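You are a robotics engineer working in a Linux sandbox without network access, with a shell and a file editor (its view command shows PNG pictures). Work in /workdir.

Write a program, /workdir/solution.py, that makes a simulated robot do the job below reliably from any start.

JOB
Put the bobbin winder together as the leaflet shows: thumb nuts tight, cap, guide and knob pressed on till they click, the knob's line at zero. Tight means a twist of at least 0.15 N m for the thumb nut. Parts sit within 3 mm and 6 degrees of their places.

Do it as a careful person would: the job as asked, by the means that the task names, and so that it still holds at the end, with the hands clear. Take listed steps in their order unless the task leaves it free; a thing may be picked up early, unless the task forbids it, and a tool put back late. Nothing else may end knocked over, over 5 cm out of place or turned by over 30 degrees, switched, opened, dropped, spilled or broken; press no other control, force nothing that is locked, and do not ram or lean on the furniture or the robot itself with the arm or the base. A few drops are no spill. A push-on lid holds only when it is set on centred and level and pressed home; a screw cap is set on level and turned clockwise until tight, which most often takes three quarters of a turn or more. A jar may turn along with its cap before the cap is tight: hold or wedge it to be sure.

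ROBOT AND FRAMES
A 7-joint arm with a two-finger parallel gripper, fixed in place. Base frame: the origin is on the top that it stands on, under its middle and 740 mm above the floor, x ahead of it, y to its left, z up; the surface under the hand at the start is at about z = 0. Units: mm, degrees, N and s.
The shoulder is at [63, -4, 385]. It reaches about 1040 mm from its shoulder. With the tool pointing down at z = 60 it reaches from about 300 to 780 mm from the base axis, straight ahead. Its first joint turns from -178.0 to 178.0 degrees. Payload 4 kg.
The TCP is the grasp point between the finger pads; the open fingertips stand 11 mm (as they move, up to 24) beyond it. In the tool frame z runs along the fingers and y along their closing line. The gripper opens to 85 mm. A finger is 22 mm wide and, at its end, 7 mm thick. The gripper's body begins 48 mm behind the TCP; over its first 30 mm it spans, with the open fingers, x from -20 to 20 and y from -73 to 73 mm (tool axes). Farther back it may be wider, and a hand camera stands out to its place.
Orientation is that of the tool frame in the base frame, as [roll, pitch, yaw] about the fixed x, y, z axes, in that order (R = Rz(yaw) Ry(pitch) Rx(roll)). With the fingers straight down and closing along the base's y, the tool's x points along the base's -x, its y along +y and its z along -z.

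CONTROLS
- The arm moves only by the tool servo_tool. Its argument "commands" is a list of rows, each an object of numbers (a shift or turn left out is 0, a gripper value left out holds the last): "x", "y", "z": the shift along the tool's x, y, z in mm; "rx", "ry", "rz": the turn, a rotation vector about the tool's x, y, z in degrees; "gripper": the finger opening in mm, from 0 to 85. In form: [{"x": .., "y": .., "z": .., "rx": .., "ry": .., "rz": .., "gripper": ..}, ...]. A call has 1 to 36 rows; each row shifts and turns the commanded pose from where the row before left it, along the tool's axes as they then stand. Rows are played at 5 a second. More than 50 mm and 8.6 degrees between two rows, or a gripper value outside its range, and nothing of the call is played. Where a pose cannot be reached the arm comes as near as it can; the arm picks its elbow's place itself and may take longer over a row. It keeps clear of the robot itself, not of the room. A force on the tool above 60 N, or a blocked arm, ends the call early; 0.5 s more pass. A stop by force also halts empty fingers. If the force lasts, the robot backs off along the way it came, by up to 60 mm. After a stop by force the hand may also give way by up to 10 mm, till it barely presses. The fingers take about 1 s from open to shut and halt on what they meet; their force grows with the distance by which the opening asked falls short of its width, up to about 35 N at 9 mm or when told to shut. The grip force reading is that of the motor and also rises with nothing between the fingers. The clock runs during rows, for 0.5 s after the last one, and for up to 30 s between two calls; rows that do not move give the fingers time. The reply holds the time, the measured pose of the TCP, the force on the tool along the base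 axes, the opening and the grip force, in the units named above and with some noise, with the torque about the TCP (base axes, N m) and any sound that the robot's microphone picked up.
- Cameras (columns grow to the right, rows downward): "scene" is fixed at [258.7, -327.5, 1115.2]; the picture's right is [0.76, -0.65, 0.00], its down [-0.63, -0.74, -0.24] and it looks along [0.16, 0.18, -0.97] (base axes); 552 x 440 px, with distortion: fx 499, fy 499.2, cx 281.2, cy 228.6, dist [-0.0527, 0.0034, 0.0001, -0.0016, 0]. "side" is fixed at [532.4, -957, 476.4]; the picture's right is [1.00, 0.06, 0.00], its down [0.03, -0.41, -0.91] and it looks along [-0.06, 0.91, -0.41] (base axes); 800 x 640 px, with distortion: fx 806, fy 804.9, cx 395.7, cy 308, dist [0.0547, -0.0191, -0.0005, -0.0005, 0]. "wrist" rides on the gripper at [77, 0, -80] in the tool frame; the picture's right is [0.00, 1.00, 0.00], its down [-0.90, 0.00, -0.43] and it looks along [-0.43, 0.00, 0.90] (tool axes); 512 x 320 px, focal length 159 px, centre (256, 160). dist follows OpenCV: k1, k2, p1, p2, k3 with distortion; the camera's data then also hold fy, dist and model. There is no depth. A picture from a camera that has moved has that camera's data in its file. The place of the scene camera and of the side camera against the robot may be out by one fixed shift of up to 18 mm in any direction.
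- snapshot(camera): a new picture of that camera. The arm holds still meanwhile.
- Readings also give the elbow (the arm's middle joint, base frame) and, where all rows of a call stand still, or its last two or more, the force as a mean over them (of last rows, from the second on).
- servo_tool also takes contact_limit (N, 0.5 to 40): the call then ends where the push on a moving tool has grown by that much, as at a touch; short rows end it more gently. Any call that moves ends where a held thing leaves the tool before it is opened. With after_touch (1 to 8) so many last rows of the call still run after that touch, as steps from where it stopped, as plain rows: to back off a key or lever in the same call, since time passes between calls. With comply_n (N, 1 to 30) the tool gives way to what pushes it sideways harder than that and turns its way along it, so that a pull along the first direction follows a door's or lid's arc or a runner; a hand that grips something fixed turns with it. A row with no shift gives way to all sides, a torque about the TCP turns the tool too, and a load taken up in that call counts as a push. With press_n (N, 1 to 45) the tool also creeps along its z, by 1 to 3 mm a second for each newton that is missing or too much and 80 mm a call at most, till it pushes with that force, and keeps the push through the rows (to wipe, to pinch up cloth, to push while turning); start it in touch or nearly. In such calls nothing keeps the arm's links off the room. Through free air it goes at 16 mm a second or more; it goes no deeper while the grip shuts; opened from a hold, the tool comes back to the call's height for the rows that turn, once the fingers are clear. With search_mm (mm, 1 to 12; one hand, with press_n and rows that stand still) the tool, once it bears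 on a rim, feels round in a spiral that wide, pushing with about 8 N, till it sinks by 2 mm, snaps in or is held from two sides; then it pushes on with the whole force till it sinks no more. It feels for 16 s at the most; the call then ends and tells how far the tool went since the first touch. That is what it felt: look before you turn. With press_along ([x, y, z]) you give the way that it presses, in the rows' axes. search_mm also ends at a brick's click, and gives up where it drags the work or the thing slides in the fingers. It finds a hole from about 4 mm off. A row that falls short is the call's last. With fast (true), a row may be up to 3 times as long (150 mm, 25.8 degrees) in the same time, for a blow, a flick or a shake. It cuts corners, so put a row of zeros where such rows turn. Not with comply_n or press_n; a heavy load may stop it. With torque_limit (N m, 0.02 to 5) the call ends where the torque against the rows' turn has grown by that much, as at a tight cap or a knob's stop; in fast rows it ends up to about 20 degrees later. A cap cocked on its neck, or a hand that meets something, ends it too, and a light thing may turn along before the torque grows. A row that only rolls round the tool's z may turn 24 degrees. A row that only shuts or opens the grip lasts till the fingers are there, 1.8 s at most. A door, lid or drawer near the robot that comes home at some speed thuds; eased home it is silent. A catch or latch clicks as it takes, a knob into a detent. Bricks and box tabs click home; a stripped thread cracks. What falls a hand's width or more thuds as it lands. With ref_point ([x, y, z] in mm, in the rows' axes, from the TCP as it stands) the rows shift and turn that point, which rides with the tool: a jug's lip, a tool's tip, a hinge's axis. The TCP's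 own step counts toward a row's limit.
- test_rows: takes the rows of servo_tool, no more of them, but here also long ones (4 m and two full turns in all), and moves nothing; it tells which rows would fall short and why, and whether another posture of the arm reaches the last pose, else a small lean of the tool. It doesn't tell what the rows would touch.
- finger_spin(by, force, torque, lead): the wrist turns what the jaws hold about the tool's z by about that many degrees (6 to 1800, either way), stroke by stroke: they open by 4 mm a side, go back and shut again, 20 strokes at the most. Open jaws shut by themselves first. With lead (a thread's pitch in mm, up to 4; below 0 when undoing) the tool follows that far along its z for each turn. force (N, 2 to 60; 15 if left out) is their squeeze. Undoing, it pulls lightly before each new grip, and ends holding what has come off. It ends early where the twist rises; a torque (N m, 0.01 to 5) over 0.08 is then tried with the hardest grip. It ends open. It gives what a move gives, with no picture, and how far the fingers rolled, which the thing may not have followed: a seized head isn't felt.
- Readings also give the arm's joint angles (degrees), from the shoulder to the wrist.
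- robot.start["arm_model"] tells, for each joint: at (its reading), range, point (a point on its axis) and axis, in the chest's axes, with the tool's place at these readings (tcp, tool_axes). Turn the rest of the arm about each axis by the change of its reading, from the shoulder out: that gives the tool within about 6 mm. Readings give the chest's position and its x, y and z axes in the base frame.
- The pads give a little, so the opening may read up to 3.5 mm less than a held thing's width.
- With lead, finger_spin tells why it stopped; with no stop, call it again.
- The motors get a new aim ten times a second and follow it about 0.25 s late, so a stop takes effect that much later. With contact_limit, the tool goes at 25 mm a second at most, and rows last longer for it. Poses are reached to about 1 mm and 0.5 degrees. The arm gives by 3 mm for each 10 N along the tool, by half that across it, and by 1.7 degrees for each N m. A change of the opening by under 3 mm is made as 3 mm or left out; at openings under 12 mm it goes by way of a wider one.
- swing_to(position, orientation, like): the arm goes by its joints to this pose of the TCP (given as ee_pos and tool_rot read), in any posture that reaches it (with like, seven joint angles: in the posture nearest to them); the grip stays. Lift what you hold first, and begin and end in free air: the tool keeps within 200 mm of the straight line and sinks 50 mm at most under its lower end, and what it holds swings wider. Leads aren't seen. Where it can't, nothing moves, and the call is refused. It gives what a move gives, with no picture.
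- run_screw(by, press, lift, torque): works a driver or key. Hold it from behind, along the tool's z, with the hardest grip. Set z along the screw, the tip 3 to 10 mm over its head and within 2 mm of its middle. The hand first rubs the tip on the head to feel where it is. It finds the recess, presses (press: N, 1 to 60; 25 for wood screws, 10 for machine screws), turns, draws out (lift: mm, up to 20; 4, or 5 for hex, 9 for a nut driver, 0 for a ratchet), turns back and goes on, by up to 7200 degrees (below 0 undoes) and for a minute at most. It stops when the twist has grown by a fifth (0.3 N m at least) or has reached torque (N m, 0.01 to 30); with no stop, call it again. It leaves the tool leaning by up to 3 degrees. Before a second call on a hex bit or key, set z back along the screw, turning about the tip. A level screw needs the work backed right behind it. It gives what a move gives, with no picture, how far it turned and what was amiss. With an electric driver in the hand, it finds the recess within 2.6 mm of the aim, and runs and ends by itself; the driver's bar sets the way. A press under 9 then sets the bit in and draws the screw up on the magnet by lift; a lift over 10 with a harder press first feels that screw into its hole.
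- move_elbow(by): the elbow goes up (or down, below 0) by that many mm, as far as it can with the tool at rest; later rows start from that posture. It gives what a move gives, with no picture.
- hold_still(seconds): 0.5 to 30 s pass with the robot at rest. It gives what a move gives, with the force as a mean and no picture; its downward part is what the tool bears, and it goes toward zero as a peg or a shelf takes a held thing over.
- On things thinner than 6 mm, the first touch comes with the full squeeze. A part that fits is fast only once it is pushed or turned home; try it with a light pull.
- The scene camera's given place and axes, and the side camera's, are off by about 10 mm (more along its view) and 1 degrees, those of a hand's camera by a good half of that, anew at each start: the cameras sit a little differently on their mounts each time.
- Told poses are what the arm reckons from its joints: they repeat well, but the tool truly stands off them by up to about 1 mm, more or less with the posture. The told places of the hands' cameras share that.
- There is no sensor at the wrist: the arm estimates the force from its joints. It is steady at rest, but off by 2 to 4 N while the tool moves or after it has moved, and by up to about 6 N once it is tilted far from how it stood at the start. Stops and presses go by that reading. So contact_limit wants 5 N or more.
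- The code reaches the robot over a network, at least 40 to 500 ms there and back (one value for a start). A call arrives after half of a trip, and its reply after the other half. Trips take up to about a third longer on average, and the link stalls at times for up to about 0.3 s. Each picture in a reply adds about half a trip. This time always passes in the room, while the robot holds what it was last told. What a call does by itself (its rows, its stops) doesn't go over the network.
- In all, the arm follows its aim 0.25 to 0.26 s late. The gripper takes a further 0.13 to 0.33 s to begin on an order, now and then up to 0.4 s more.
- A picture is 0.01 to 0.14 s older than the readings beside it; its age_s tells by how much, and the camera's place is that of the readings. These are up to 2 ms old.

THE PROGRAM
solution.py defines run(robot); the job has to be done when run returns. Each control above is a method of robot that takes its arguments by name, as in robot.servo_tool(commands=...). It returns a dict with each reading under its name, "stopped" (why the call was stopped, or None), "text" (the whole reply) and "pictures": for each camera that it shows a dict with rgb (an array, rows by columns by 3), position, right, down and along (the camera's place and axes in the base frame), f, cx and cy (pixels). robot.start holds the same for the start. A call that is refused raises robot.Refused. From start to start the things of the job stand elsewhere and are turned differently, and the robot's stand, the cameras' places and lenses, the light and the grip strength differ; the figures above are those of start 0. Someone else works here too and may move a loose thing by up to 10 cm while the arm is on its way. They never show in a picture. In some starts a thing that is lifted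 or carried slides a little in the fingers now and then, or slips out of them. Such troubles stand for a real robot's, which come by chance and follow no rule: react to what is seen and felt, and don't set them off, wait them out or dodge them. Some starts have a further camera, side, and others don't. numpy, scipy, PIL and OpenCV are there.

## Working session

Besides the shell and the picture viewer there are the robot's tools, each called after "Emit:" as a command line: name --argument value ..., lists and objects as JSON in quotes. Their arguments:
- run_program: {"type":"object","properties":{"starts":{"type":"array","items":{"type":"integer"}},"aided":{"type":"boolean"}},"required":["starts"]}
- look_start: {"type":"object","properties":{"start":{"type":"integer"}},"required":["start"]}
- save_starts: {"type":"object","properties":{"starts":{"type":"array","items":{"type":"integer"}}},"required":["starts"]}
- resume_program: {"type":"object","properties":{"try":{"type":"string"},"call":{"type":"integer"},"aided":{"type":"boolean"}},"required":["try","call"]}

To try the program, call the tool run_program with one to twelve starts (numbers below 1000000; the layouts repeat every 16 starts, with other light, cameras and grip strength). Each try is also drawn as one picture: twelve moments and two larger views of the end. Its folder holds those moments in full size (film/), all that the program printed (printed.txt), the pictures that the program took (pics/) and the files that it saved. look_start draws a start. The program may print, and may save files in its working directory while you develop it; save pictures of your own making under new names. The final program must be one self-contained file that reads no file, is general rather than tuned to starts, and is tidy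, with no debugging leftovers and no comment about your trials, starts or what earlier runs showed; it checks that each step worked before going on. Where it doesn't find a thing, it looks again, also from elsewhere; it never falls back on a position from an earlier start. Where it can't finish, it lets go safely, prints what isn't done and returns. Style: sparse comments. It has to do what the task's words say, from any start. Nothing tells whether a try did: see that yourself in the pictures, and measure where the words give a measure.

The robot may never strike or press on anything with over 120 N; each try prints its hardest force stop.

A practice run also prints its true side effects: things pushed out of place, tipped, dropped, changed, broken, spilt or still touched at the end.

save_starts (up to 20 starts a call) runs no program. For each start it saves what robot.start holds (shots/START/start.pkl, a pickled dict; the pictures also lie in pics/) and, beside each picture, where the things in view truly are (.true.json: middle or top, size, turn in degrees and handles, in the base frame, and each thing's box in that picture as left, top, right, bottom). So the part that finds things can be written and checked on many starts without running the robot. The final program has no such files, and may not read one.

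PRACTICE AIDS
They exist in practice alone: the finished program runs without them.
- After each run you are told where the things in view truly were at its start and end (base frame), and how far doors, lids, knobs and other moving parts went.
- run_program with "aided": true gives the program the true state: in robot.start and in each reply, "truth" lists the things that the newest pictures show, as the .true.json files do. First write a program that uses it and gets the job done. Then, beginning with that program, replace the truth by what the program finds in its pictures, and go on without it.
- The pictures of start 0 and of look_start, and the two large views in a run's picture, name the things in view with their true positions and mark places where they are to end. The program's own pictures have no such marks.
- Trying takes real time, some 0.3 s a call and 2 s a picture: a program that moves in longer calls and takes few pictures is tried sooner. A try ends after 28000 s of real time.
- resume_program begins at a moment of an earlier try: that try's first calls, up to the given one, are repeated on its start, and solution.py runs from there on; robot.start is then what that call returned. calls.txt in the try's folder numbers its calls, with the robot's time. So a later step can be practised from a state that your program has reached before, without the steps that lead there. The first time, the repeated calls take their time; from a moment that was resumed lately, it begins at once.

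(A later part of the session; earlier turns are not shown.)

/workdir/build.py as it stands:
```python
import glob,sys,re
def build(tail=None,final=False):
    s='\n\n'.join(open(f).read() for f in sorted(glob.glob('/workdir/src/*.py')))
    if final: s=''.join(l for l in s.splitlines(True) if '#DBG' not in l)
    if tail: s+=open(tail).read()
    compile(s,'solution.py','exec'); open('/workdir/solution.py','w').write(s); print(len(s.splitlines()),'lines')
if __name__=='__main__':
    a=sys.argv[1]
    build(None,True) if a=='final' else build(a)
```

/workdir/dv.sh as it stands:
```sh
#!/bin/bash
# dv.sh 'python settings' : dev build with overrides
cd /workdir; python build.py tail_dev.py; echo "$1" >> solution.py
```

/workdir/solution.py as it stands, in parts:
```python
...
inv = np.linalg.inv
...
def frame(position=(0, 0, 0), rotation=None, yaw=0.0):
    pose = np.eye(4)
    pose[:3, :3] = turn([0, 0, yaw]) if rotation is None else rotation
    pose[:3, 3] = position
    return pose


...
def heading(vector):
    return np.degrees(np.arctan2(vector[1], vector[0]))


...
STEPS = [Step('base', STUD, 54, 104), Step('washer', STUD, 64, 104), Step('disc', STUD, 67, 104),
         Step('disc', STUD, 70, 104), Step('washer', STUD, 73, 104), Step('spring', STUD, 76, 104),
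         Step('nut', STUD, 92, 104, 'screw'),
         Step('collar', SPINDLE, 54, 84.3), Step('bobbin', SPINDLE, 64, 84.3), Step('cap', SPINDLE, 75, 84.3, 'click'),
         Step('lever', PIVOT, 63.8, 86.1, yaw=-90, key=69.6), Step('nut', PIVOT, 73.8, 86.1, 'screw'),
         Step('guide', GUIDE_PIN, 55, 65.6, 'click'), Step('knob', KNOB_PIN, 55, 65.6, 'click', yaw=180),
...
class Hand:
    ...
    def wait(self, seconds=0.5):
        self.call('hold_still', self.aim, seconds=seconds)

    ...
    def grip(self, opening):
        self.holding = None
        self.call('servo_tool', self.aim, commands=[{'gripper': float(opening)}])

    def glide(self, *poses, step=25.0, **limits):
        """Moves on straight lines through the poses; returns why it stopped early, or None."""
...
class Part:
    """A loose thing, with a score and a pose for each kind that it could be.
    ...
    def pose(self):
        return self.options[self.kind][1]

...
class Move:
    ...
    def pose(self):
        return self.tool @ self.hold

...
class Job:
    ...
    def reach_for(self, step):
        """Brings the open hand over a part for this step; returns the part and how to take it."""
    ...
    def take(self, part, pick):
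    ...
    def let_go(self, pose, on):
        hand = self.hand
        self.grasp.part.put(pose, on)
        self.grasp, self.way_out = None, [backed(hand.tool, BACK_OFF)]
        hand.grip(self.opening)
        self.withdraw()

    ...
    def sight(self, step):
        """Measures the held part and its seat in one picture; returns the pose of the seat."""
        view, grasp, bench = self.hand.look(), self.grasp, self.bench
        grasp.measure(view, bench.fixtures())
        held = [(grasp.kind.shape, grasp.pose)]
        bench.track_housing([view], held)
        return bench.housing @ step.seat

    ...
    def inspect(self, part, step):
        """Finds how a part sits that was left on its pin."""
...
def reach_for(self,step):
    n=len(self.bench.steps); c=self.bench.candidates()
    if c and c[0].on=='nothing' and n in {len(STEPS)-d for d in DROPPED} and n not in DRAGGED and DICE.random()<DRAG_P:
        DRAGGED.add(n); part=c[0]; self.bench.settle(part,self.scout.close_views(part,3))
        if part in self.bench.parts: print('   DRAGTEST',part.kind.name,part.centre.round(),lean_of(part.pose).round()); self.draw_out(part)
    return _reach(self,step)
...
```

```bash
cd /workdir; cat src/a_base.py src/f_arm.py
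```

```text
"""Assembles the bobbin winder in the order of its leaflet.

Parts are found by fitting their outlines to the hand camera's pictures. Lengths are in mm, angles
in degrees, and poses are 4 x 4 matrices in the base frame unless their name says otherwise.
"""
import collections
import copy
import itertools
import re

import cv2
import numpy as np
from scipy.optimize import least_squares, linear_sum_assignment
from scipy.spatial import cKDTree
from scipy.spatial.transform import Rotation
from scipy.stats import siegelslopes

UP = np.array([0.0, 0.0, 1.0])
inv = np.linalg.inv
norm = np.linalg.norm
CHANCE = np.random.default_rng(0)


class Trouble(Exception):
    """A step did not work out."""


class NoWay(Trouble):
    """The arm has no free way to a pose."""


class Lost(Trouble):
    """The part has left the fingers."""


def turn(vector):
    return Rotation.from_rotvec(np.radians(vector)).as_matrix()


def turn_of(matrix):
    return Rotation.from_matrix(matrix[:3, :3]).as_rotvec(degrees=True)


def frame(position=(0, 0, 0), rotation=None, yaw=0.0):
    pose = np.eye(4)
    pose[:3, :3] = turn([0, 0, yaw]) if rotation is None else rotation
    pose[:3, 3] = position
    return pose


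def shifted(pose, by):
    return frame(pose[:3, 3] + by, pose[:3, :3])


def nudged(pose, step):
    return frame(pose[:3, 3] + step[:3], turn(step[3:]) @ pose[:3, :3])


def apply(pose, points):
    return np.asarray(points, float) @ pose[:3, :3].T + pose[:3, 3]


def heading(vector):
    return np.degrees(np.arctan2(vector[1], vector[0]))


def wrap(angle):
    return (angle + 180) % 360 - 180


def lean_of(pose):
    return np.degrees(np.arccos(np.clip(pose[2, 2], -1, 1)))


def apart(a, b, point=(0, 0, 0)):
    """How far one of their points lies apart in two poses, and how far they are turned apart."""
    return norm(apply(a, point) - apply(b, point)), norm(turn_of(inv(a) @ b))


def pointing_down(yaw, tilt=0.0):
    """Tool axes with the camera toward yaw, leaning about the closing line; tilt > 0 lifts it."""
    return turn([0, 0, yaw]) @ np.diag([1.0, -1.0, -1.0]) @ turn([0, tilt, 0])
# ---------------------------------------------------------------- the arm

class Arm:
    """Kinematics from the robot's own model, for many postures at once."""

    def __init__(self, start):
        model = start['arm_model']
        chest = frame(start['chest position'], np.array(start['chest axes']).T)
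        self.rest, self.limits = np.array(model['at'], float), np.array(model['range'], float)
        self.points = apply(chest, model['point'])
        axes = np.array(model['axis']) @ chest[:3, :3].T
        self.axes = axes / norm(axes, axis=1)[:, None]
        self.tool = chest @ frame(model['tcp'], Rotation.from_matrix(np.array(model['tool_axes']).T).as_matrix())
        self.skew = np.cross(np.eye(3), self.axes[:, None])
        self.foot = self.points[0] * [1, 1, 0]

    def forward(self, joints):
        """Tool poses, and the points and axes of the joints."""
        angles = np.radians(joints - self.rest)[..., None, None]
        turns = np.eye(3) + np.sin(angles) * self.skew + (1 - np.cos(angles)) * (self.skew @ self.skew)
        rotation, shift = np.tile(np.eye(3), (len(joints), 1, 1)), np.zeros((len(joints), 3))
        points, axes = [], []
        for number, (point, axis) in enumerate(zip(self.points, self.axes)):
            points.append(rotation @ point + shift)
            axes.append(rotation @ axis)
            rotation = rotation @ turns[:, number]
            shift = points[-1] - rotation @ point
        poses = np.tile(np.eye(4), (len(joints), 1, 1))
        poses[:, :3, :3], poses[:, :3, 3] = rotation, shift
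        return poses @ self.tool, np.stack(points, 1), np.stack(axes, 1)

    def solve(self, poses, seeds, rounds=25):
        """Joints that reach the poses with the seeds' upper-arm twist, and how far inside their range."""
        joints, free = np.array(seeds, float), [0, 1, 3, 4, 5, 6]
        todo = np.arange(len(joints))
        for _ in range(rounds):
            now, points, axes = self.forward(joints[todo])
            twist = Rotation.from_matrix(poses[todo, :3, :3] @ now[:, :3, :3].transpose(0, 2, 1)).as_rotvec()
            error = np.hstack([(poses[todo, :3, 3] - now[:, :3, 3]) / 300, twist])
            slope = np.concatenate([np.cross(axes, now[:, None, :3, 3] - points) / 300, axes], 2)[:, free]
            step = np.linalg.solve(slope @ slope.transpose(0, 2, 1) + 3e-4 * np.eye(6), slope @ error[..., None])[..., 0]
            step *= np.minimum(1, 0.6 / (abs(step).max(1, keepdims=True) + 1e-9))
            joints[np.ix_(todo, free)] += np.degrees(step)
            todo = todo[abs(error).max(1) > 3e-3]
            if not len(todo):
                break
        joints = wrap(joints)
        spare = self.spare(joints).min(1)
        spare[todo] = -np.inf
        return joints, spare

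    def spare(self, joints):
        return np.minimum(joints - self.limits[:, 0], self.limits[:, 1] - joints)

    def postures(self, poses):
        """For each pose its easiest posture and a cost, which is infinite out of reach."""
        poses, twists = np.array(poses), np.array([0, 30, -30, 60, -60])
        wrists = poses[:, :3, 3] - 310 * poses[:, :3, 2] - self.foot
        bearing = np.degrees(np.arctan2(wrists[:, 1], wrists[:, 0]))
        seeds = np.tile([0.0, 45, 0, 95, 0, 40, 0], (len(poses), len(twists), 1))
        seeds[..., 0], seeds[..., 2] = bearing[:, None] + 0.6 * twists, twists
        seeds, goals = seeds.reshape(-1, 7), np.repeat(poses, len(twists), 0)
        off = self.forward(seeds)[0][:, :3, :3].transpose(0, 2, 1) @ goals[:, :3, :3]
        roll = np.degrees(np.arctan2(off[:, 1, 0] - off[:, 0, 1], off[:, 0, 0] + off[:, 1, 1]))
        seeds[:, 6] = roll * np.sign(self.axes[6] @ self.tool[:3, 2])
        joints, spare = self.solve(goals, seeds)
        flipped = wrap(joints * [1, 1, 1, 1, 1, -1, 1] + [0, 0, 0, 0, 180, 0, 180])
        joints = np.stack([joints, flipped], 1)
        room = self.spare(joints)
        cost = ((np.maximum(0, 1 - room / [25, 15, 25, 12, 35, 15, 40]) ** 2 * [3, 3, 3, 2, 3, 3, 3]).sum(-1)
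                + np.maximum(0, 1 - abs(joints[..., 5]) / 25) + np.maximum(0, 1 - joints[..., 3] / 40) * 3
                + (abs(joints[..., 2]) / 70) ** 2 + (abs(joints[..., 4]) / 130) ** 2)
        usable = (room > [3, 3, 3, 1, 8, 3, 8]).all(-1) & np.isfinite(spare)[:, None] & (joints[..., 3] > 15)
        cost = np.where(usable, cost, np.inf).reshape(len(poses), -1)
        best, rows = cost.argmin(1), np.arange(len(poses))
        return joints.reshape(len(poses), -1, 7)[rows, best], cost[rows, best]

    def plain_routes(self, ends):
        """Ways between two postures, direct or lifted at either end; shortest first."""
        lifted = []
        for joints, tool in zip(ends, self.forward(ends)[0]):
            out = (tool[:3, 3] - self.foot) * [1, 1, 0]
            inward = out * (420 / norm(out) - 1)
            poses = np.array([shifted(tool, rise * UP + pull * inward)
                              for rise, pull in ((70, 0), (150, 0), (150, 0.5), (250, 0.2), (250, 0.8), (380, 0.8))])
            found, spare = self.solve(poses, np.tile(joints, (len(poses), 1)))
            found = found[(spare > 2) & (abs(found - joints).max(1) < 100) & (poses[:, 2, 3] < 560)]
            lifted.append([[]] + [[q] for q in found] + [[joints - [0, lean, 0, 0, 0, 0, 0]] for lean in (15, 30)])
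        routes = [[ends[0], *a, *b, ends[1]] for a in lifted[0] for b in lifted[1]]
        return sorted(routes, key=lambda route: abs(np.diff(route, axis=0))[:, :6].max(1).sum() + 10 * len(route))

    def sought_route(self, ends, is_free):
        """A way found by growing a tree of postures from either end, or None."""
        low = np.maximum(ends.min(0) - [35, 40, 25, 35, 40, 40, 50], self.limits[:, 0] + 6)
        high = np.minimum(ends.max(0) + [35, 5, 25, 10, 40, 40, 50], self.limits[:, 1] - 6)
        trees = [[ends[0]]], [[ends[1]]]
        for number in range(300):
            own, other = trees[number % 2], trees[1 - number % 2]
            aim = CHANCE.uniform(low, high)
            branch = min(own, key=lambda branch: stride(branch[-1], aim))
            bud = branch[-1] + (aim - branch[-1]) * min(1, CHANCE.uniform(40, 300) / stride(branch[-1], aim))
            if is_free(branch[-1], bud):
                own.append(branch + [bud])
                facing = min(other, key=lambda branch: stride(branch[-1], bud))
                if is_free(bud, facing[-1]):
                    route = (own[-1] + facing[::-1])[::-1 if number % 2 else 1]
                    for i in reversed(range(1, len(route) - 1)):
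                        if is_free(route[i - 1], route[i + 1]):
                            del route[i]
                    return route
        return None


def box_distances(points, boxes, most=45):
    """How far each box is from the nearest point, up to most; points are given as three rows."""
    low, high = boxes[:, ::2].astype(np.float32), boxes[:, 1::2].astype(np.float32)
    near = ((points > low.min(0)[:, None] - most) & (points < high.max(0)[:, None] + most)).all(0)
    squares = 0
    for row, a, b in zip(points[:, near], low.T[..., None], high.T[..., None]):
        squares = squares + (row - np.clip(row, a, b)) ** 2
    return np.sqrt(squares.min(1, initial=most ** 2))


class Space:
    """What the hand and the arm have to keep clear of: things, a floor, and a fence round the bench."""
    MARGINS = np.array([1.5] * 4 + [4] * 4 + [6, 6, 8, 8, 8, 10])

    def __init__(self, arm, things, fence, floor=0.0):
        self.arm, self.floor = arm, floor
        self.normals, self.offsets = sides_of(fence)
        points = np.vstack([apply(pose, shape.skin()) for shape, pose in things])
        self.points = np.ascontiguousarray(points.T, np.float32)
        self.tall = points[(points[:, 2] > 90) & (norm((points - arm.foot)[:, :2], axis=1) > 60)][::2]

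    def seen_from(self, pose):
        back = inv(pose).astype(np.float32)
        return back[:3, :3] @ self.points + back[:3, 3:]

    def room(self, tool, gap, load=None):
        """Distance to spare round the hand; load is a held shape with its pose in the tool's frame."""
        boxes = hand_boxes(gap)
        # The very tips are meant to come close to whatever bears a part.
        boxes[:4, 5] -= [6, 6, 3, 3]
        ways = np.vstack([-UP, np.c_[self.normals, np.zeros(len(self.normals))]])
        turned_ways = (ways @ tool[:3, :3])[:, None]
        extents = np.maximum(boxes[:, ::2] * turned_ways, boxes[:, 1::2] * turned_ways).sum(-1)
        planes = (np.r_[-self.floor, self.offsets - 10] - ways @ tool[:3, 3])[:, None] - extents
        distances = np.minimum(box_distances(self.seen_from(tool), boxes), planes.min(0))
        room = (distances - np.where(distances > 0, self.MARGINS, 10)).min()
        if load is not None:
            shape, pose = load
            bounds = np.stack([shape.corners.min(0), shape.corners.max(0)], 1).reshape(1, 6)
            lowest = apply(tool @ pose, shape.corners)[:, 2].min()
            room = min(room, box_distances(self.seen_from(tool @ pose), bounds)[0] - 2, lowest - 2)
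        return room

    def arm_room(self, tool, joint_points):
        chain = [*joint_points[[1, 3, 5]], apply(tool, [0, 0, -190])]
        room = np.inf
        for a, b, radius in zip(chain, chain[1:], (60, 60, 55)):
            share = np.clip((self.tall - a) @ (b - a) / ((b - a) @ (b - a)), 0, 1)
            nearest = norm(self.tall - a - share[:, None] * (b - a), axis=1).min()
            room = min(room, min(nearest, b[2], (self.offsets - self.normals @ b[:2]).min()) - radius)
        return room

    def room_along(self, poses, gap, least=0.0):
        room, way = np.inf, [poses[0]]
        for pose in poses[1:]:
            way += between(way[-1], pose, 16, 8)
        for tool in sorted(way, key=lambda tool: tool[2, 3]):
            room = min(room, self.room(tool, gap))
            if room < least:
                break
        return room

    def clearances(self, joints, gap, load):
        """Yields the number and the room of each posture, the lowest tool first."""
        tools, points, _ = self.arm.forward(joints)
        for i in np.argsort(tools[:, 2, 3]):
            yield i, min(self.room(tools[i], gap, load), self.arm_room(tools[i], points[i]))

    def routes(self, ends, gap, load, berths):
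        """Yields free ways between two postures, with a wide berth first; it narrows toward the ends."""
        marks = np.array([[0, 0, 0, 1], [90, 0, -100, 1]]).T
        places = self.arm.forward(ends)[0] @ marks
        tight = [min(room, 0) for _, room in sorted(self.clearances(ends, gap, load))]

        def is_free(*route):
            joints = np.vstack([np.linspace(a, b, int(stride(a, b) / 8) + 2) for a, b in zip(route, route[1:])])
            gone = norm((self.arm.forward(joints)[0] @ marks)[:, None] - places, axis=2).max(-1)
            least = np.minimum((tight + 0.25 * gone).min(1) - 3, berth)
            return all(room >= least[i] for i, room in self.clearances(joints, gap, load))

        plain = self.arm.plain_routes(ends)
        for berth in berths:
            yield from (route for route in plain if is_free(*route))
            if berth < 20:
                yield from filter(None, (self.arm.sought_route(ends, is_free) for _ in range(2)))


def stride(a, b):
    """A measure of how far the arm sweeps between two postures."""
    return abs(b - a) @ [4, 4, 3, 3, 2, 2, 1]


def between(start, end, step, angle, least=1):
    """Poses on the straight way from start to end."""
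    shift, twist = end[:3, 3] - start[:3, 3], turn_of(end[:3, :3] @ start[:3, :3].T)
    count = max(int(max(norm(shift) / step, norm(twist) / angle)) + 1, least)
    return [nudged(start, np.r_[shift, twist] * i / count) for i in range(1, count + 1)]


def rows_through(poses):
    steps = [inv(a) @ b for a, b in zip(poses, poses[1:])]
    return [dict(zip(('x', 'y', 'z', 'rx', 'ry', 'rz'), map(float, np.r_[s[:3, 3], turn_of(s)]))) for s in steps]


class Hand:
    """The robot's controls, with its latest readings."""

    def __init__(self, robot):
        self.robot, self.arm = robot, Arm(robot.start)
        self.holding, self.clicked = None, False
        self.note(robot.start)
        picture = robot.start['pictures']['wrist']
        self.aim, self.camera, self.mount = self.tool, inv(self.tool) @ camera_pose(picture), np.eye(4)
        self.wood = wood_tint(tint_of(picture['rgb']))
        self.view = View(picture, self.camera, self.mount, self.tool, self.gap, self.wood)

    def note(self, reply):
        self.reply = reply
        self.tool = frame(reply['ee_pos'], Rotation.from_euler('xyz', reply['tool_rot'], degrees=True).as_matrix())
        self.joints, self.gap = np.array(reply['joint angles'], float), reply['finger_gap']
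        self.clicked |= bool(re.search(r'heard:.*(snap|click)', reply['text']))

    def call(self, name, aim=None, **arguments):
        """Runs a control and returns why it stopped early, or None; aim is the pose that it asks for."""
        self.note(getattr(self.robot, name)(**arguments))
        trace(self, name, arguments)  #DBG
        stopped = self.reply['stopped']
        # The arm lands with some scatter, which is not to be carried into the next rows.
        near = aim is not None and not stopped and apart(aim, self.tool)[0] < 1.5
        self.aim = between(aim, self.tool, np.inf, np.inf, 2)[0] if near else self.tool
        if self.holding and self.holding.has_gone(stopped):
            self.holding = None
            raise Lost('the part slipped out of the fingers')
        return stopped

    def wait(self, seconds=0.5):
        self.call('hold_still', self.aim, seconds=seconds)

    def look(self):
        self.wait()
        reply = self.robot.snapshot(camera='wrist')
        self.view = View(reply['pictures']['wrist'], self.camera, self.mount, self.tool, self.gap, self.wood)
        keep(self, reply)  #DBG
        return self.view

    def footprint(self):
        """Points round the ground that the arm now covers."""
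        joints = self.arm.forward(self.joints[None])[1][0]
        return np.vstack([circle(85, 0, point)[:, :2] for point in joints[[1, 3, 5]]]
                         + [circle(40, 0, apply(self.tool, point))[:, :2]
                            for point in itertools.product((-50, 90), (-65, 65), (0,))])

    def grip(self, opening):
        self.holding = None
        self.call('servo_tool', self.aim, commands=[{'gripper': float(opening)}])

    def glide(self, *poses, step=25.0, **limits):
        """Moves on straight lines through the poses; returns why it stopped early, or None."""
        path = [self.aim]
        for pose in poses:
            path += between(path[-1], pose, step, 6)
        for first in range(0, len(path) - 1, 36):
            leg = path[first:first + 37]
            stopped = self.call('servo_tool', leg[-1], commands=rows_through(leg), **limits)
            if stopped:
                return stopped
        return None

    def press_down(self, force, seconds, **search):
        self.call('servo_tool', commands=[{}] * int(5 * seconds), press_n=force,
                  press_along=(-self.tool[2, :3]).tolist(), **search)

    def swing(self, joints, pose=None, splits=2):
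        """Goes to a posture; a swing that is refused is tried in halves."""
        maybe_drop(self, joints)  #DBG
        pose = self.arm.forward(joints[None])[0][0] if pose is None else pose
        angles = Rotation.from_matrix(pose[:3, :3]).as_euler('xyz', degrees=True)
        try:
            stopped = self.call('swing_to', pose, position=pose[:3, 3].tolist(), orientation=angles.tolist(),
                                like=joints.tolist())
        except self.robot.Refused:
            print('   refused', self.joints.round(), joints.round(), splits)  #DBG
            if not splits or abs(joints - self.joints).max() < 20:
                raise
            self.swing((self.joints + joints) / 2, None, splits - 1)
            return self.swing(joints, pose, splits - 1)
        if stopped:
            raise Trouble(f'the arm was stopped on its way: {stopped}')

    def travel(self, pose, joints, space, load=None, berths=(28, 14, 4)):
        """Swings to the pose by a free route."""
        for refusals in range(3):
            routes = space.routes(np.array([self.joints, joints]), self.gap, load, berths)
            route = next(itertools.islice(routes, refusals, None), None)
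            if route is None:
                break
            try:
                for stop in route[1:]:
                    legs = int(abs(stop - self.joints)[:6].max() / 60) + 1
                    for leg in np.linspace(self.joints, stop, legs + 1)[1:]:
                        self.swing(leg, pose if np.allclose(leg, joints) else None)
                return
            except self.robot.Refused:
                continue
        raise NoWay('no free way there')
```

```bash
cd /workdir; cat src/g_bench.py src/h_scout.py
```

```text
# ---------------------------------------------------------------- what is where

class Part:
    """A loose thing, with a score and a pose for each kind that it could be.

    It stands on 'nothing' but a flat top, on the 'rack', or on its 'pin'.
    """

    def __init__(self, options, on='nothing'):
        self.options, self.on = options, on
        self.kind = max(options, key=lambda kind: options[kind][0])
        self.fast, self.misses, self.stirred = False, 0, False

    @property
    def score(self):
        return self.options[self.kind][0]

    @property
    def pose(self):
        return self.options[self.kind][1]

    @property
    def centre(self):
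        return apply(self.pose, self.kind.centre)

    @property
    def flat(self):
        return self.on == 'nothing' and np.ptp(apply(self.pose, self.kind.body)[:, 2]) < 5

    def put(self, pose, on):
        pose = self.kind.flipped(pose) if self.kind.flips and pose[2, 2] < -0.7 else pose
        self.options, self.on = {self.kind: (0.8, pose)}, on


class Bench:
    """The bench and the things on it, as last seen."""

    def __init__(self):
        self.outline = self.housing = self.leaflet = self.rack = None
        self.parts, self.mounted, self.steps, self.surveyed = [], [], list(STEPS), False

    def widen(self, views):
        known = [] if self.outline is None else [self.outline]
        self.outline = hull(np.vstack(known + [wood_seen(view) for view in views]))

    def find_fixtures(self, views):
        self.housing = find_housing(views, self.outline)
        if self.housing is not None:
            self.leaflet = find_leaflet(views, self.outline, self.housing)
            self.rack = None
            self.rack = find_rack(views, self.outline, self.fixtures())
        if any(pose is None for pose in (self.housing, self.leaflet, self.rack)):
            return False
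        self.parts = self.rack_parts()
        return True

    def rack_parts(self):
        """The parts of a full rack."""
        places = [(name, [x, 0, 24]) for name in PEGS for x in PEGS[name]] + [('mast', [0, 0, RACK_TOP + 1])]
        return [Part({KINDS[name]: (0.8, self.rack @ frame(at))}, 'rack') for name, at in places]

    def refit_fixtures(self, views):
        self.leaflet = refit_leaflet(views, self.leaflet)
        near = sorted(views, key=lambda view: norm(view.eye - apply(self.rack, [115, 0, 0])))[:4]
        others = [(HOUSING, self.housing), (LEAFLET, self.leaflet)]
        rack = best_shift(near, FULL_RACK, self.rack, level_grid(14, 2), others, half=1.2)[0]
        self.move_rack(refine(near, FULL_RACK, rack, (3, 3, 0, 0, 0, 2), others, (3, 2, 1.5, 1), step=2.5)[0])

    def move_rack(self, pose):
        for part in self.parts:
            if part.on == 'rack':
                part.put(pose @ inv(self.rack) @ part.pose, 'rack')
        self.rack = pose

    def track_rack(self, views):
        others = [(shape, pose) for shape, pose in self.things() if shape is not RACK]
        pose = track(views, RACK, self.rack, others, 0.35)
        if pose is not None:
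            self.move_rack(shifted(pose, -pose[2, 3] * UP))

    def track_housing(self, views, held=()):
        others = [(shape, pose) for shape, pose in self.things() if shape is not HOUSING]
        pose = track(views, HOUSING, shifted(self.housing, -self.housing[2, 3] * UP), others + list(held), 0.55)
        if pose is None:
            raise Trouble('the housing is not where it was')
        self.housing = pose

    def fixtures(self):
        things = [(STAND, np.eye(4)), (HOUSING, self.housing), (LEAFLET, self.leaflet), (RACK, self.rack)]
        return ([(shape, pose) for shape, pose in things if pose is not None]
                + [(kind.shape, self.housing @ pose) for kind, pose in self.mounted])

    def things(self, without=None):
        return self.fixtures() + [(part.kind.shape, part.pose) for part in self.parts
                                  if part is not without and part.on != 'hand']

    def free_spots(self, foot, near, without):
        """Clear places on the bench within easy reach, best first."""
        spots = level_grid(640, 30) + foot
        spots = spots[(norm(spots - foot, axis=1) > 300) & (inside(self.outline, spots) > 90)]
        taken = np.vstack([apply(pose, shape.skin()[::5])[:, :2] for shape, pose in self.things(without)])
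        clear = cKDTree(taken).query(spots[:, :2])[0]
        merit = np.minimum(clear, 130) - 0.05 * norm(spots - near, axis=1) - 0.15 * abs(norm(spots - foot, axis=1) - 470)
        chosen = []
        for index in np.argsort(-merit):
            if clear[index] > 45 and all(norm(spots[index] - spot) > 70 for spot in chosen):
                chosen.append(spots[index])
        return chosen

    def open_side(self, part, foot):
        """The level shift that gives a part the most room and keeps it on the top that bears it."""
        body, ground = apply(part.pose, part.kind.shape.corners), self.outline
        taken = np.vstack([apply(pose, shape.skin()) for shape, pose in self.things(part)])
        tree = cKDTree(taken[taken[:, 2] > body[:, 2].min() + 3, :2])
        if body[:, 2].min() > RACK_TOP / 2:
            shape, pose = (HOUSING, self.housing) if body[:, 2].min() > DECK - 10 else (RACK, self.rack)
            ground = hull(apply(pose, shape.corners)[:, :2])

        def merit(shift):
            room = min(tree.query((body + shift)[:, :2])[0].min(), inside(self.outline, body + shift).min(), 60)
            over = max(10 - inside(ground, part.centre + shift), 0)
            return room - 0.15 * abs(norm(part.centre + shift - foot) - 470) - 10 * over

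        shifts = np.vstack([circle(length, 0) for length in (15, 25, 40)])
        return max(shifts, key=lambda shift: sum(merit(share * shift) for share in (0.3, 0.6, 1)))

    def scan(self, views):
        """Brings the loose parts up to date with these views."""
        for part in [part for part in self.parts if part.on == 'nothing']:
            core = apply(part.pose, part.kind.core)
            seen = [view for view in views if view.shows(core, self.things(part), 6, 0).all()]
            view = min(seen, key=lambda view: norm(view.eye - part.centre), default=None)
            if view and view.grain(part.centre) < 2.5 and view.share(view.wood, core) > 0.6:
                print('   gone', part.kind.name, part.centre.round())  #DBG
                self.parts.remove(part)
        wanted = [step.kind for step in self.steps]
        placed = [part.kind for part in self.parts if part.on != 'nothing']
        kinds = [kind for kind in KINDS.values() if wanted.count(kind) > placed.count(kind)]
        for view in views:
            sure = [part for part in self.parts if part.on != 'nothing' or part.score > 0.55 or part.kind.name == 'cone']
            known = self.fixtures() + [(part.kind.shape, part.pose) for part in sure]
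            for colour, pixel, area in blobs(view, known, self.outline):
                options = identify(view, views, kinds, colour, pixel, area, known)
                if options:
                    self.admit(Part(options))

    def admit(self, part):
        """Adds a part, or pools it with those already known at its place."""

        def is_same(other):
            colours, widths = {other.kind.colour, part.kind.colour}, (other.kind.width, part.kind.width)
            alike = len(colours) == 1 or colours <= set(PLAIN)
            if alike and other.on == 'nothing' and overlap((other.kind.shape, other.pose), (part.kind.shape, part.pose)):
                return True
            return norm(other.centre - part.centre) < (0.4 * sum(widths) + 4 if alike else 0.5 * max(widths) + 2)

        rivals = list(filter(is_same, self.parts))
        options = {}
        for kind, (score, pose) in itertools.chain(*(one.options.items() for one in [*rivals, part])):
            if score > options.get(kind, (0,))[0]:
                options[kind] = score, pose
        best = Part(options)
        if best.score > 0.3 and all(other.on == 'nothing' for other in rivals):
            kept = rivals[0] if rivals else part
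            if not rivals: print('   new', best.kind.name, round(best.score, 2), best.centre.round(), lean_of(best.pose).round())  #DBG
            kept.options, kept.kind = options, best.kind
            kept.stirred |= self.surveyed and not rivals
            self.parts = [other for other in self.parts if other not in rivals] + [kept]

    def review(self, part, views):
        """Judges a part anew from closer views. If it is not seen, it is first doubted and then forgotten."""
        if part.on == 'rack':
            self.track_rack(views)
        others, options = self.things(part), {}
        for kind, (_, pose) in part.options.items():
            pose = best_shift(views, kind.shape, pose, level_grid(3 if kind.name == 'mast' else 6, 1), others)[0]
            options[kind] = judge(views, kind, pose, others, (2, 2, 0.5, 0, 0, 8))
        print('   review', {k.name: round(float(v[0]), 2) for k, v in options.items()}, apply(options[part.kind][1], part.kind.centre).round(1))  #DBG
        # The mast mirrors what is round it; only the fingers can tell that it has left the rack.
        if part.on == 'rack' and part.kind.name == 'mast' and part.misses < 2:
            options[part.kind] = 0.8, options[part.kind][1]
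        if max(score for score, _ in options.values()) >= 0.3:
            part.options, part.stirred = options, False
        elif part.stirred:
            self.parts.remove(part)
        else:
            part.stirred = True

    def settle(self, part, views, least=0.3):
        """Finds out how a part rests that has been dropped or moved."""
        kind, others = part.kind, self.things(part)
        floor = apply(part.pose, kind.shape.corners)[:, 2].min()
        spot = np.r_[part.centre[:2], min((0.0, RACK_TOP, DECK, BLOCK), key=lambda level: abs(level - floor))]
        score, pose = seek(views, kind, spot, 16, others)
        if score < 0.55:
            leaning = seek_leaning(views, kind, spot, 22, others)
            score, pose = leaning if leaning[0] > max(score + 0.12, 0.4) else (score, pose)
        print('   settled', round(score, 2), pose is not None and (apply(pose, kind.centre).round(), lean_of(pose).round()), pose is not None and truth_of(JOB[0], kind, pose), len(views))  #DBG
        part.options[kind], part.stirred = (score, part.pose if pose is None else pose), False
        if score < least:
            del part.options[kind]
            if max([score for score, _ in part.options.values()] + [0]) < 0.4:
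                self.parts.remove(part)
            else:
                part.kind = Part(part.options).kind

    def missing(self):
        return {step.kind for step, part in zip(self.steps, self.share_out()) if part is None}

    def on_pin(self, part, views):
        """The score and the pose of the next step's part, if it stands anywhere on its pin."""
        step, others = self.steps[0], self.things(part)
        kind, seat = step.kind, self.housing @ step.seat
        start, slack = seat @ frame(yaw=heading((inv(seat) @ part.pose)[:, 0])), (0.5, 0.5, 1.5, 0, 0, 4)
        heights = np.array_split(np.arange(0, step.entry - step.height + 2, 0.5)[:, None] * UP, 2)
        home = judge(views, kind, start, others, slack)
        leans = level_grid(45, 9) if kind.height < 0.4 * kind.width else level_grid(15, 7)
        cocked = [start @ frame(rotation=turn(lean)) for lean in leans]
        high = max((best_of([best_shift(views, kind.shape, pose, shifts, others) for pose in cocked], 2, views, kind,
                            others, (0.7, 0.7, 1.5, 4, 4, 4)) for shifts in heights), key=lambda fit: fit[0])
        print('   on pin', round(home[0], 2), (inv(seat) @ home[1])[:3, 3].round(1), '|', round(high[0], 2), (inv(seat) @ high[1])[:3, 3].round(1), lean_of(high[1]).round(), part.fast, truth_of(JOB[0], kind, home[1]))  #DBG
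        score, pose = high if high[0] > home[0] + 0.15 else home
        # A fit that reaches below the seat is that of the part's twin underneath.
        twin = self.mounted and self.mounted[-1][0] is kind and apply(inv(seat) @ pose, kind.body)[:, 2].min() < -2.5
        return 0.0 if twin and not part.fast else score, pose

    def share_out(self):
        """The part for each of the steps still to do, or None where there is none."""
        wanted = [step.kind for step in self.steps]
        scores = np.array([[part.options.get(kind, (0,))[0] for part in self.parts] + [0] for kind in wanted])
        merits = np.where(scores > np.maximum(0.6 * scores.max(0), 0.29), scores - 0.2, 0) ** 2
        shares = [None] * len(wanted)
        for row, column in zip(*linear_sum_assignment(merits, maximize=True)):
            if merits[row, column]:
                shares[row] = self.parts[column]
                shares[row].kind = wanted[row]
        return shares

    def candidates(self):
        """The parts that suit the next step; one that is on its pin comes first."""
        parts = [part for part in self.share_out() if part and part.kind is self.steps[0].kind]
        return sorted(parts, key=lambda part: (part.on != 'pin', part.misses))

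    def tick_off(self):
        """Counts the next step as done if its part was last seen home on its pin."""
        step = self.steps[0]
        part, period = next((part for part in self.parts if part.on == 'pin'), None), step.kind.period or 1
        if part is None or part.stirred or not part.fast and step.fit != 'loose':
            return False
        off = inv(self.housing @ step.seat) @ part.pose
        askew = abs((heading(off[:, 0]) + period / 2) % period - period / 2)
        print('   tick', round(part.score, 2), off[:3, 3].round(1), round(askew, 1))  #DBG
        if off[2, 3] > (4 if part.fast else 2.6) or askew > 4:
            return False
        self.parts.remove(part)
        self.mounted.append((part.kind, self.steps.pop(0).seat @ frame(yaw=heading(off[:, 0]))))
        return True
# ---------------------------------------------------------------- looking round

class Scout:
    """Moves the camera about to fill in the bench."""

    def __init__(self, hand, bench):
        self.hand, self.bench = hand, bench
        self.home = hand.footprint()
        self.rounds, self.dead_ends, self.mirages = 0, [], collections.deque(maxlen=6)

    def space(self, without=None, floor=0.0):
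        bench = self.bench
        things = bench.things(without)
        # A part that is lost may have fallen on to its pin.
        if bench.surveyed and not bench.candidates():
            things.append((bench.steps[0].kind.shape, bench.housing @ bench.steps[0].seat))
        return Space(self.hand.arm, things, hull(np.vstack([bench.outline, self.home])), floor)

    def visit(self, pose, joints, space):
        """A view from this pose, or None if there is no free way to it."""
        points = self.hand.arm.forward(joints[None])[1][0]
        if min(space.room(pose, self.hand.gap), space.arm_room(pose, points)) < 12:
            return None
        try:
            self.hand.travel(pose, joints, space, berths=(28, 14))
        except NoWay:
            return None
        return self.hand.look()

    def stations(self, height, spacing):
        """Reachable poses that turn the camera to the ground; they differ from round to round."""
        poses, phase = [], 0.37 * self.rounds % 1
        self.rounds += 1
        for radius in np.arange(130 + phase * spacing, 850, spacing):
            for bearing in np.arange(phase, 2 * np.pi * radius / spacing) * np.degrees(spacing / radius):
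                position = self.hand.arm.foot + turn([0, 0, bearing]) @ [radius, 0, height]
                poses += [frame(position, pointing_down(bearing + yaw, tilt))
                          for yaw, tilt in ((0, 28), (0, 45), (80, 22), (-80, 22), (0, -10))]
        joints, costs = self.hand.arm.postures(poses)
        return [(pose, q) for pose, q, cost in zip(poses, joints, costs) if cost < 3]

    def sweep(self, floor, margin, least):
        """Yields views from above the floor, till the bench and a margin round it have been seen."""
        cells = level_grid(1500, 40) + self.hand.arm.foot
        unseen, stations = np.ones(len(cells), bool), self.stations(floor + 45, 0.3 * floor + 70)
        for _ in range(20):
            space, fixtures = self.space(floor=floor), self.bench.fixtures()
            wanted = np.nonzero(unseen & (inside(self.bench.outline, cells) > -margin))[0]

            def covered(view, screens):
                near = wanted[norm((cells[wanted] - view.eye)[:, :2], axis=1) < 1.2 * view.eye[2]]
                return near[view.shows(cells[near], screens, 12)]

            def worth(station, screens):
                count = len(covered(self.hand.view.moved(station[0]), screens))
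                return count / (1 + abs(station[1] - self.hand.joints).max() / 200) * (count >= least)

            ranked = sorted((s for s in stations if space.room(s[0], self.hand.gap) > 12), key=lambda s: -worth(s, ()))
            scored = [(worth(station, fixtures), station) for station in ranked[:40]]
            views = (self.visit(*station, space) for score, station in sorted(scored, key=lambda s: -s[0]) if score)
            view = next(filter(None, views), None)
            if view is None:
                return
            unseen[covered(view, fixtures)] = False
            yield view

    def views_of(self, point, distance, floor, count, tilts=(5, 22, 42), slant=0.0):
        """Views of a point from well spread sides and tilts; slant favours those that look most from the side."""
        poses, fixtures = [], self.bench.fixtures()
        for yaw, tilt in itertools.product(range(0, 360, 20), tilts):
            pose = frame(rotation=pointing_down(yaw, tilt))
            pose = shifted(pose, point - apply(self.hand.view.moved(pose).pose, [0, -0.1 * distance, distance]))
            if self.hand.view.moved(pose).shows(point[None], fixtures, shrink=4)[0]:
                poses.append(pose)
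        options = [(pose, q) for pose, q, cost in zip(poses, *self.hand.arm.postures(poses)) if cost < 4] if poses else []
        space, views = self.space(floor=floor), []

        def novelty(option):
            turns = [norm(turn_of(inv(view.tool) @ option[0])) for view in views]
            return min(turns + [62]) - 0.12 * abs(option[1] - self.hand.joints).max() - slant * option[0][2, 0]

        while options and len(views) < count:
            options.sort(key=novelty)
            views += filter(None, [self.visit(*options.pop(), space)])
        return views or [self.hand.look()]

    def close_views(self, part, count):
        """Views that tell how high a part is and which way up."""
        return self.views_of(part.centre, 150 + part.kind.shape.radius, 15, count, (-28, -12, 5, 22, 38), 45)

    def survey(self):
        """Finds the fixtures from on high, then the camera's place on the hand, then the loose parts."""
        hand, bench = self.hand, self.bench
        views = [hand.view]
        bench.widen(views)
        hand.glide(shifted(hand.tool, max(0, 350 - hand.tool[2, 3]) * UP))
        for _ in range(3):
            for view in self.sweep(300, 120, 25):
                views.append(view)
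                bench.widen([view])
            if bench.find_fixtures(views):
                break
        else:
            raise Trouble('the housing, the leaflet or the rack was not found')
        for distance in (210, 260, 310):
            close = self.views_of(apply(bench.housing, DECK * UP), distance, 120, 7)
            found = calibrate(close, bench.housing, hand.mount)
            if found:
                break
        else:
            raise Trouble('the housing could not be measured')
        hand.mount, bench.housing = found
        for view in views:
            view.pose = view.told @ hand.mount
        bench.outline = None
        bench.widen(views + close)
        bench.refit_fixtures(views + close)
        low = list(self.sweep(110, -10, 4))
        bench.refit_fixtures(low + close)
        bench.scan(low + close)

    def search(self, near=None):
        """Looks for the parts that are missing, first where one was lost."""
        bench = self.bench
        looks = [self.search_bench, self.search_housing, self.search_rack]
        if near is not None:
            tops = (self.search_housing, HOUSING, bench.housing), (self.search_rack, RACK, bench.rack)
            first = [look for look, shape, pose in tops if inside(hull(apply(pose, shape.corners)[:, :2]), near) > -80]
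            looks = [lambda: bench.scan(self.views_of(near, 265, 105, 2))] + sorted(looks, key=lambda look: look not in first)
        for look in looks:
            if bench.missing():
                look()

    def search_bench(self):
        for view in itertools.chain(self.sweep(110, 0, 4), self.sweep(180, 0, 4)):
            self.bench.scan([view])
            if not self.bench.missing():
                return

    def comb(self, views, spots):
        """Seeks the missing parts on a fixture's top, where they do not stand out by their colour."""
        bench = self.bench
        for kind in bench.missing():
            fits = sorted((seek(views, kind, spot, 25, bench.things()) for spot in spots), key=lambda fit: -fit[0])
            hints = (Part({kind: fit}) for fit in fits if fit[0] > 0.28)
            fresh = (part for part in hints if all(norm(part.centre - place) > 10 for place in self.mirages))
            for part in itertools.islice(fresh, 2):
                print('   hint', kind.name, round(part.score, 2), part.centre.round())  #DBG
                self.mirages.append(part.centre)
                bench.parts.append(part)
                bench.settle(part, self.close_views(part, 3), 0.45)
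                if part in bench.parts:
                    self.mirages.clear()
                    break

    def search_housing(self):
        bench, step = self.bench, self.bench.steps[0]
        views = self.views_of(apply(bench.housing, DECK * UP), 230, 130, 4)
        bench.track_housing(views)
        bench.scan(views)
        if step.kind in bench.missing():
            part = Part({step.kind: (0, bench.housing @ step.seat)}, 'pin')
            part.options[step.kind] = bench.on_pin(part, self.close_views(part, 2))
            bench.parts += [part] * bool(part.score > 0.45)
        spots = [(x, y, DECK) for x in np.linspace(-108, 108, 7) for y in (-52, -17, 17, 52)] + [(100, 22, BLOCK)]
        self.comb(views, apply(bench.housing, spots))

    def search_rack(self):
        bench = self.bench
        views = self.views_of(apply(bench.rack, [115, 0, RACK_TOP]), 250, 105, 3)
        bench.scan(views)
        for part in bench.rack_parts():
            if part.kind in bench.missing() and all(norm(part.centre - other.centre) > 15 for other in bench.parts):
                part.stirred, part.misses = True, 2
                bench.parts.append(part)
                bench.review(part, views)
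        self.comb(views, apply(bench.rack, [(x, y, RACK_TOP) for x in np.linspace(20, 236, 7) for y in (-15, 15)]))
```

```bash
cd /workdir; cat tail_dev.py; cat resume.txt; cat ed.py
```

```text
import pickle,os,glob,time,traceback
np.set_printoptions(precision=2,suppress=True,linewidth=200)
AIM_ERROR=0.0; TRIES=14; RESUME_T=None
DROP_P=0.0; DROP_KINDS=None; SKIP=True; DICE=np.random.default_rng(); DROPPED=set()
def maybe_drop(hand,joints):
    if not hand.holding or not JOB: return
    n=len(STEPS)-len(JOB[0].bench.steps); kind=STEPS[n].kind
    if n in DROPPED or DROP_KINDS and kind.name not in DROP_KINDS or DICE.random()>DROP_P: return
    DROPPED.add(n); q=hand.joints+(joints-hand.joints)*DICE.uniform(0.02,0.8); hand.swing(q)
    way=hand.arm.forward(joints[None])[0][0][:3,3]-hand.tool[:3,3]; way=way/norm(way)*min(12,norm(way)/5)
    rows=rows_through([shifted(hand.tool,way*i) for i in range(5)]); rows[0]['gripper']=float(min(85,hand.gap+8))
    print('   DROP',kind.name,'from',hand.holding.pose[:3,3].round()); hand.holding=None
    hand.call('servo_tool',commands=rows); raise Lost('dropped on purpose')
LOG=[]; JOB=[]; CALLS=open('trace.txt','w')
def trace(hand,name,a):
    r=hand.reply; extra={k:v for k,v in a.items() if k not in('commands','position','orientation','like')}
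    head=[l for l in r['text'].splitlines() if not l.startswith(('time:','ee_pos','tool_rot','contact_force','moment','finger_gap','gripper_force','joint angles','elbow','chest','joints allow','mean force','stopped'))]
    print(r['time'],name,len(a.get('commands',[])),extra,r['ee_pos'],'F',r['contact_force'],'M',r['moment'],'gap',r['finger_gap'],r['gripper_force'],str(r['stopped'])[:90],head,np.round(hand.joints).astype(int).tolist() if name=='swing_to' else '',file=CALLS,flush=True)
NAMES=dict(base='tension base',washer='felt washer',disc='tension disc',spring='tension spring',nut='thumb nut',collar='drive collar',bobbin='empty bobbin',lever='stop lever',pad='felt pad',holder='cone holder',cone='quilting thread cone',mast='square mast',bar='eyelet bar',cap='cap',guide='guide',knob='knob')
def truth_of(job,kind,pose):
    th=LOG[-1]['truth'] or []
    if isinstance(th,dict): th=th.get('things',[])
    c=apply(pose,kind.shape.middle); L=[t for t in th if NAMES[kind.name] in t['name'] and 'centre' in t and norm(np.subtract(t['centre'],c))<30]
    if not L: return ''
    t=min(L,key=lambda t:norm(np.subtract(t['centre'],c)))
    return f"T{(job.hand.tool[:3,:3].T@np.subtract(t['centre'],c)).round(1)} tilt {t['tilt']}/{lean_of(pose):.0f}"
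def keep(hand,reply):
    j=JOB[0]; picture=reply['pictures']['wrist']
    LOG.append(dict(truth=reply.get('truth'),taken=None if j.grasp is None else j.grasp.taken,picture=picture,tool=hand.tool,gap=hand.gap,time=hand.reply['time'],step=len(STEPS)-len(j.bench.steps),hold=None if j.grasp is None else j.grasp.hold))
def state_of(job):
    b=job.bench
    return dict(start=job.start0,time=job.hand.reply['time'],mount=job.hand.mount,camera=job.hand.camera,joints=job.hand.joints,tool=job.hand.tool,wood=job.hand.wood,home=job.scout.home,outline=b.outline,housing=b.housing,leaflet=b.leaflet,rack=b.rack,
      parts=[({k.name:v for k,v in p.options.items()},p.on,p.kind.name,p.fast) for p in b.parts],mounted=[(k.name,p) for k,p in b.mounted],done=len(STEPS)-len(b.steps))
def checkpoint(job):
    job.hand.wait(); s=state_of(job); pickle.dump(s,open(f"state_{s['time']:07.1f}.pkl",'wb'))
def restore(robot):
    t=RESUME_T or robot.start['time']; folder=open('/workdir/resume.txt').read().strip()
    f=min(glob.glob(f'/workdir/runs/{folder}/state_*.pkl'),key=lambda f:abs(float(f[-11:-4])-t)); s=pickle.load(open(f,'rb')); print('resume',f,t)
    class R: start=s['start']
    job=Job(R); h,b=job.hand,job.bench; h.robot=robot; h.note(robot.start); h.aim=h.tool; h.mount=s['mount']; h.view.pose=h.view.told@h.mount; job.start0=s['start']
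    fill(job,s); return job
def fill(job,s):
    b=job.bench; b.outline,b.housing,b.leaflet,b.rack=s['outline'],s['housing'],s['leaflet'],s['rack']
    for o,r,n,fast in s['parts']:
        p=Part({KINDS[k]:v for k,v in o.items()},r); p.kind=KINDS[n]; p.fast=fast; b.parts.append(p)
    b.mounted=[(KINDS[k],p) for k,p in s['mounted']]; b.steps=STEPS[s['done']:]; b.surveyed=True
def run(robot):
    if robot.start['time']>0: job=restore(robot)
    else: job=Job(robot); job.start0=dict(robot.start)
    JOB.append(job); keep(job.hand,job.start0)
    import builtins; out=open('log.txt','w'); quiet=builtins.print
    def both(*a,**k):
        if 'file' in k: return quiet(*a,**k)
        quiet(*a,file=out,flush=True)
        if not str(a[0]).startswith('   ') and (not LOUD or 0): pass
    LOUD=False; globals()['print']=both
    while job.bench.steps:
        try: job.assemble()
        except Trouble as e:
            s=job.bench.steps[0]; print('END',e); quiet('END',s.kind.name,e)
            if not SKIP or not job.bench.surveyed: break
            job.retire(); n=len(STEPS)-len(job.bench.steps)
            b=job.bench
            while b.steps and np.allclose(b.steps[0].seat[:2,3],s.seat[:2,3]):
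                p=b.share_out()[0]; b.steps.pop(0)
                if p: b.parts.remove(p); b.mounted.append((p.kind,inv(b.housing)@p.pose))
        except Exception: print(traceback.format_exc()); quiet(traceback.format_exc()[-600:]); break
    job.retire()
    quiet('left',len(job.bench.steps),'cpu',round(time.process_time()))
    pickle.dump((LOG,state_of(job)),open('views.pkl','wb'))
DRAG_P=0.0; DRAGGED=set()
_reach=Job.reach_for
def reach_for(self,step):
    n=len(self.bench.steps); c=self.bench.candidates()
    if c and c[0].on=='nothing' and n in {len(STEPS)-d for d in DROPPED} and n not in DRAGGED and DICE.random()<DRAG_P:
        DRAGGED.add(n); part=c[0]; self.bench.settle(part,self.scout.close_views(part,3))
        if part in self.bench.parts: print('   DRAGTEST',part.kind.name,part.centre.round(),lean_of(part.pose).round()); self.draw_out(part)
    return _reach(self,step)
Job.reach_for=reach_for
028_start114
def sub(f,a,b,n=1):
    f='/workdir/'+f if f.endswith('.py') else __import__('glob').glob(f'/workdir/src/{f}*')[0]
    s=open(f).read(); assert s.count(a)>=1,(f,a); open(f,'w').write(s.replace(a,b) if n==0 else s.replace(a,b,n))
def span(f,a,b,new):
    """replace from a up to (not including) b; b None = end"""
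    f='/workdir/'+f if f.endswith('.py') else __import__('glob').glob(f'/workdir/src/{f}*')[0]
    s=open(f).read(); i=s.index(a); j=len(s) if b is None else s.index(b,i+1); open(f,'w').write(s[:i]+new+s[j:])
```

```bash
cd /workdir; cat > x_knob2.py <<'EOF'
_restore=restore
def restore(robot):
    job=_restore(robot); b=job.bench; h=job.hand; k,pose=b.mounted.pop(); b.steps=STEPS[13:14]; JOB.append(job); step=b.steps[0]
    part=Part({k:(0.8,b.housing@pose)},'pin'); part.fast=True; b.parts.append(part); h.grip(60)
    ang=lambda p: round(heading((inv(b.housing@step.seat)@p)[:,0]),1)
    job.inspect(part,step); print('start',ang(part.pose))
    part,pick=job.reach_for(step); job.take(part,pick); job.sight(step); print('held',ang(job.grasp.pose),h.reply['moment'])
    for i in range(6):
        c=frame(job.grasp.pose[:3,3]); h.glide(c@frame(yaw=3)@inv(c)@h.aim); h.wait(0.6)
        print(i,'tool',ang(job.grasp.pose),'M',h.reply['moment'],'F',h.reply['contact_force'],[l for l in h.reply['text'].splitlines() if 'heard' in l])
    job.sight(step); print('seen',ang(job.grasp.pose))
    job.let_go(job.grasp.pose,'pin'); job.inspect(part,step); print('after',ang(part.pose),(inv(b.housing@step.seat)@part.pose)[:3,3])
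    b.steps=[]
    return job
EOF
./dv.sh 'RESUME_T=1357.8'; cat x_knob2.py >> solution.py; sed -n 565,572p runs/028_start114/calls.txt | cut -c1-120
```

```text
2440 lines
565 1353.1 s servo_tool
566 1355.0 s servo_tool
567 1356.2 s hold_still
568 1356.4 s snapshot
569 1357.8 s hold_still
570 1359.8 s servo_tool
571 1361.5 s swing_to
572 1363.8 s swing_to
```

Emit:
resume_program --try "028_start114" --call 569

```text
start 114: the program ran to its end; ended at 1456 s after 46 calls; force stops 0; side effects: none; picture: runs/032_start114/film.png
truly, at the start (base frame, mm): winder housing middle [413.0, -109.0, 58.0], turned -42.0 degrees; tension base middle [243.0, -172.0, 5.0], turned 176.0 degrees; felt washer middle [312.0, 186.0, 26.0], turned -42.0 degrees; tension disc middle [267.0, 226.0, 26.0], turned -42.0 degrees; tension disc middle [357.0, 146.0, 26.0], turned -42.0 degrees; felt washer middle [401.0, 106.0, 26.0], turned -42.0 degrees; tension spring middle [315.0, -277.0, 8.0], turned 100.0 degrees; stop lever middle [774.0, -360.0, 5.0], turned 69.0 degrees; drive collar middle [639.0, -101.0, 5.0], turned -43.0 degrees; empty bobbin middle [419.0, -305.0, 6.0], turned 6.0 degrees; felt pad middle [519.0, -15.0, 5.0], turned 137.0 degrees; cone holder middle [434.0, 52.0, 21.0], turned 119.0 degrees; quilting thread cone middle [107.0, 333.0, 50.0], turned -90.0 degrees; square mast middle [230.0, 259.0, 89.0], turned -42.0 degrees; eyelet bar middle [798.0, -189.0, 14.0], turned 114.0 degrees; thumb nut middle [294.0, 41.0, 7.0], turned -74.0 degrees
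truly, at the end (base frame, mm): winder housing middle [413.0, -109.0, 58.0], turned -42.0 degrees; tension base middle [395.0, -141.0, 59.0], turned -166.0 degrees; felt washer middle [395.0, -141.0, 74.0], turned -103.0 degrees; tension disc middle [395.0, -141.0, 71.0], turned -73.0 degrees; tension disc middle [395.0, -141.0, 68.0], turned -102.0 degrees; felt washer middle [395.0, -142.0, 65.0], turned -87.0 degrees; tension spring middle [395.0, -142.0, 84.0], turned 117.0 degrees; stop lever middle [498.0, -164.0, 69.0], turned -135.0 degrees; drive collar middle [457.0, -201.0, 59.0], turned 49.0 degrees; empty bobbin middle [457.0, -201.0, 70.0], turned 77.0 degrees; felt pad middle [519.0, -15.0, 5.0], turned 137.0 degrees; cone holder middle [434.0, 52.0, 21.0], turned 119.0 degrees; quilting thread cone middle [107.0, 333.0, 50.0], turned -90.0 degrees; square mast middle [230.0, 259.0, 89.0], turned -42.0 degrees; eyelet bar middle [798.0, -189.0, 14.0], turned 114.0 degrees; thumb nut middle [511.0, -150.0, 81.0], turned 9.0 degrees
resume /workdir/runs/028_start114/state_01357.8.pkl 1357.8
   track 20 0 0.7 [0.3 0.5 0.3] 0.14
   on pin 0.78 [ 0.1  0.  -0.4] | 0.81 [-0.1  0.2 -0.5] 5.0 True 
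   on pin 0.76 [ 0.2  0.1 -0.4] | 0.76 [ 0.2  0.3 -0.5] 1.0 True 
start -16.0
knob t 1408.5 pin [333. -88.  63.] lean 0.0 tilt -10.0 cost 0.4 
   review {'knob': 0.77} [334.5 -88.1  63.1]
   near 0.75 [-0.2 -0.1  0.4] 55.4 
   measure 0.88 [-0.2  0.  -0.1  0.1] | 0.88 [-0.  -0.  -0.3  1.6]  
   track 20 0 0.75 [ 0.2 -0.7  0.3] -0.11
held -15.5 [0.02, 0.0, 0.03]
0 tool -12.5 M [-0.01, -0.11, 0.02] F [1.1, -2.4, -1.7] []
1 tool -9.6 M [0.02, -0.3, -0.01] F [-0.1, -2.8, -2.1] []
2 tool -6.8 M [0.0, -0.13, 0.03] F [0.9, -2.8, -3.6] []
3 tool -3.5 M [0.17, -0.12, 0.0] F [0.9, -4.1, -3.4] []
4 tool -0.9 M [0.16, 0.17, 0.01] F [3.1, -3.4, -2.6] []
5 tool 2.5 M [0.17, 0.13, 0.07] F [3.2, -3.6, -2.1] []
   measure 0.92 [-0.1 -0.  -0.1  0.1] | 0.94 [-0.  -0.  -0.1  1.3]  
   track 20 0 0.72 [-0.   0.2  0.4] -0.04
seen 2.7
   track 20 0 0.72 [-0.1  0.2 -0. ] -0.16
   on pin 0.83 [-0.1  0.  -0.2] | 0.84 [-0.   0.1 -0.1] 1.0 True 
   on pin 0.74 [ 0.  -0.   0.1] | 0.76 [0.  0.1 0.2] 1.0 True 
after 1.6 [ 0.   -0.    0.12]
left 0 cpu 3
```

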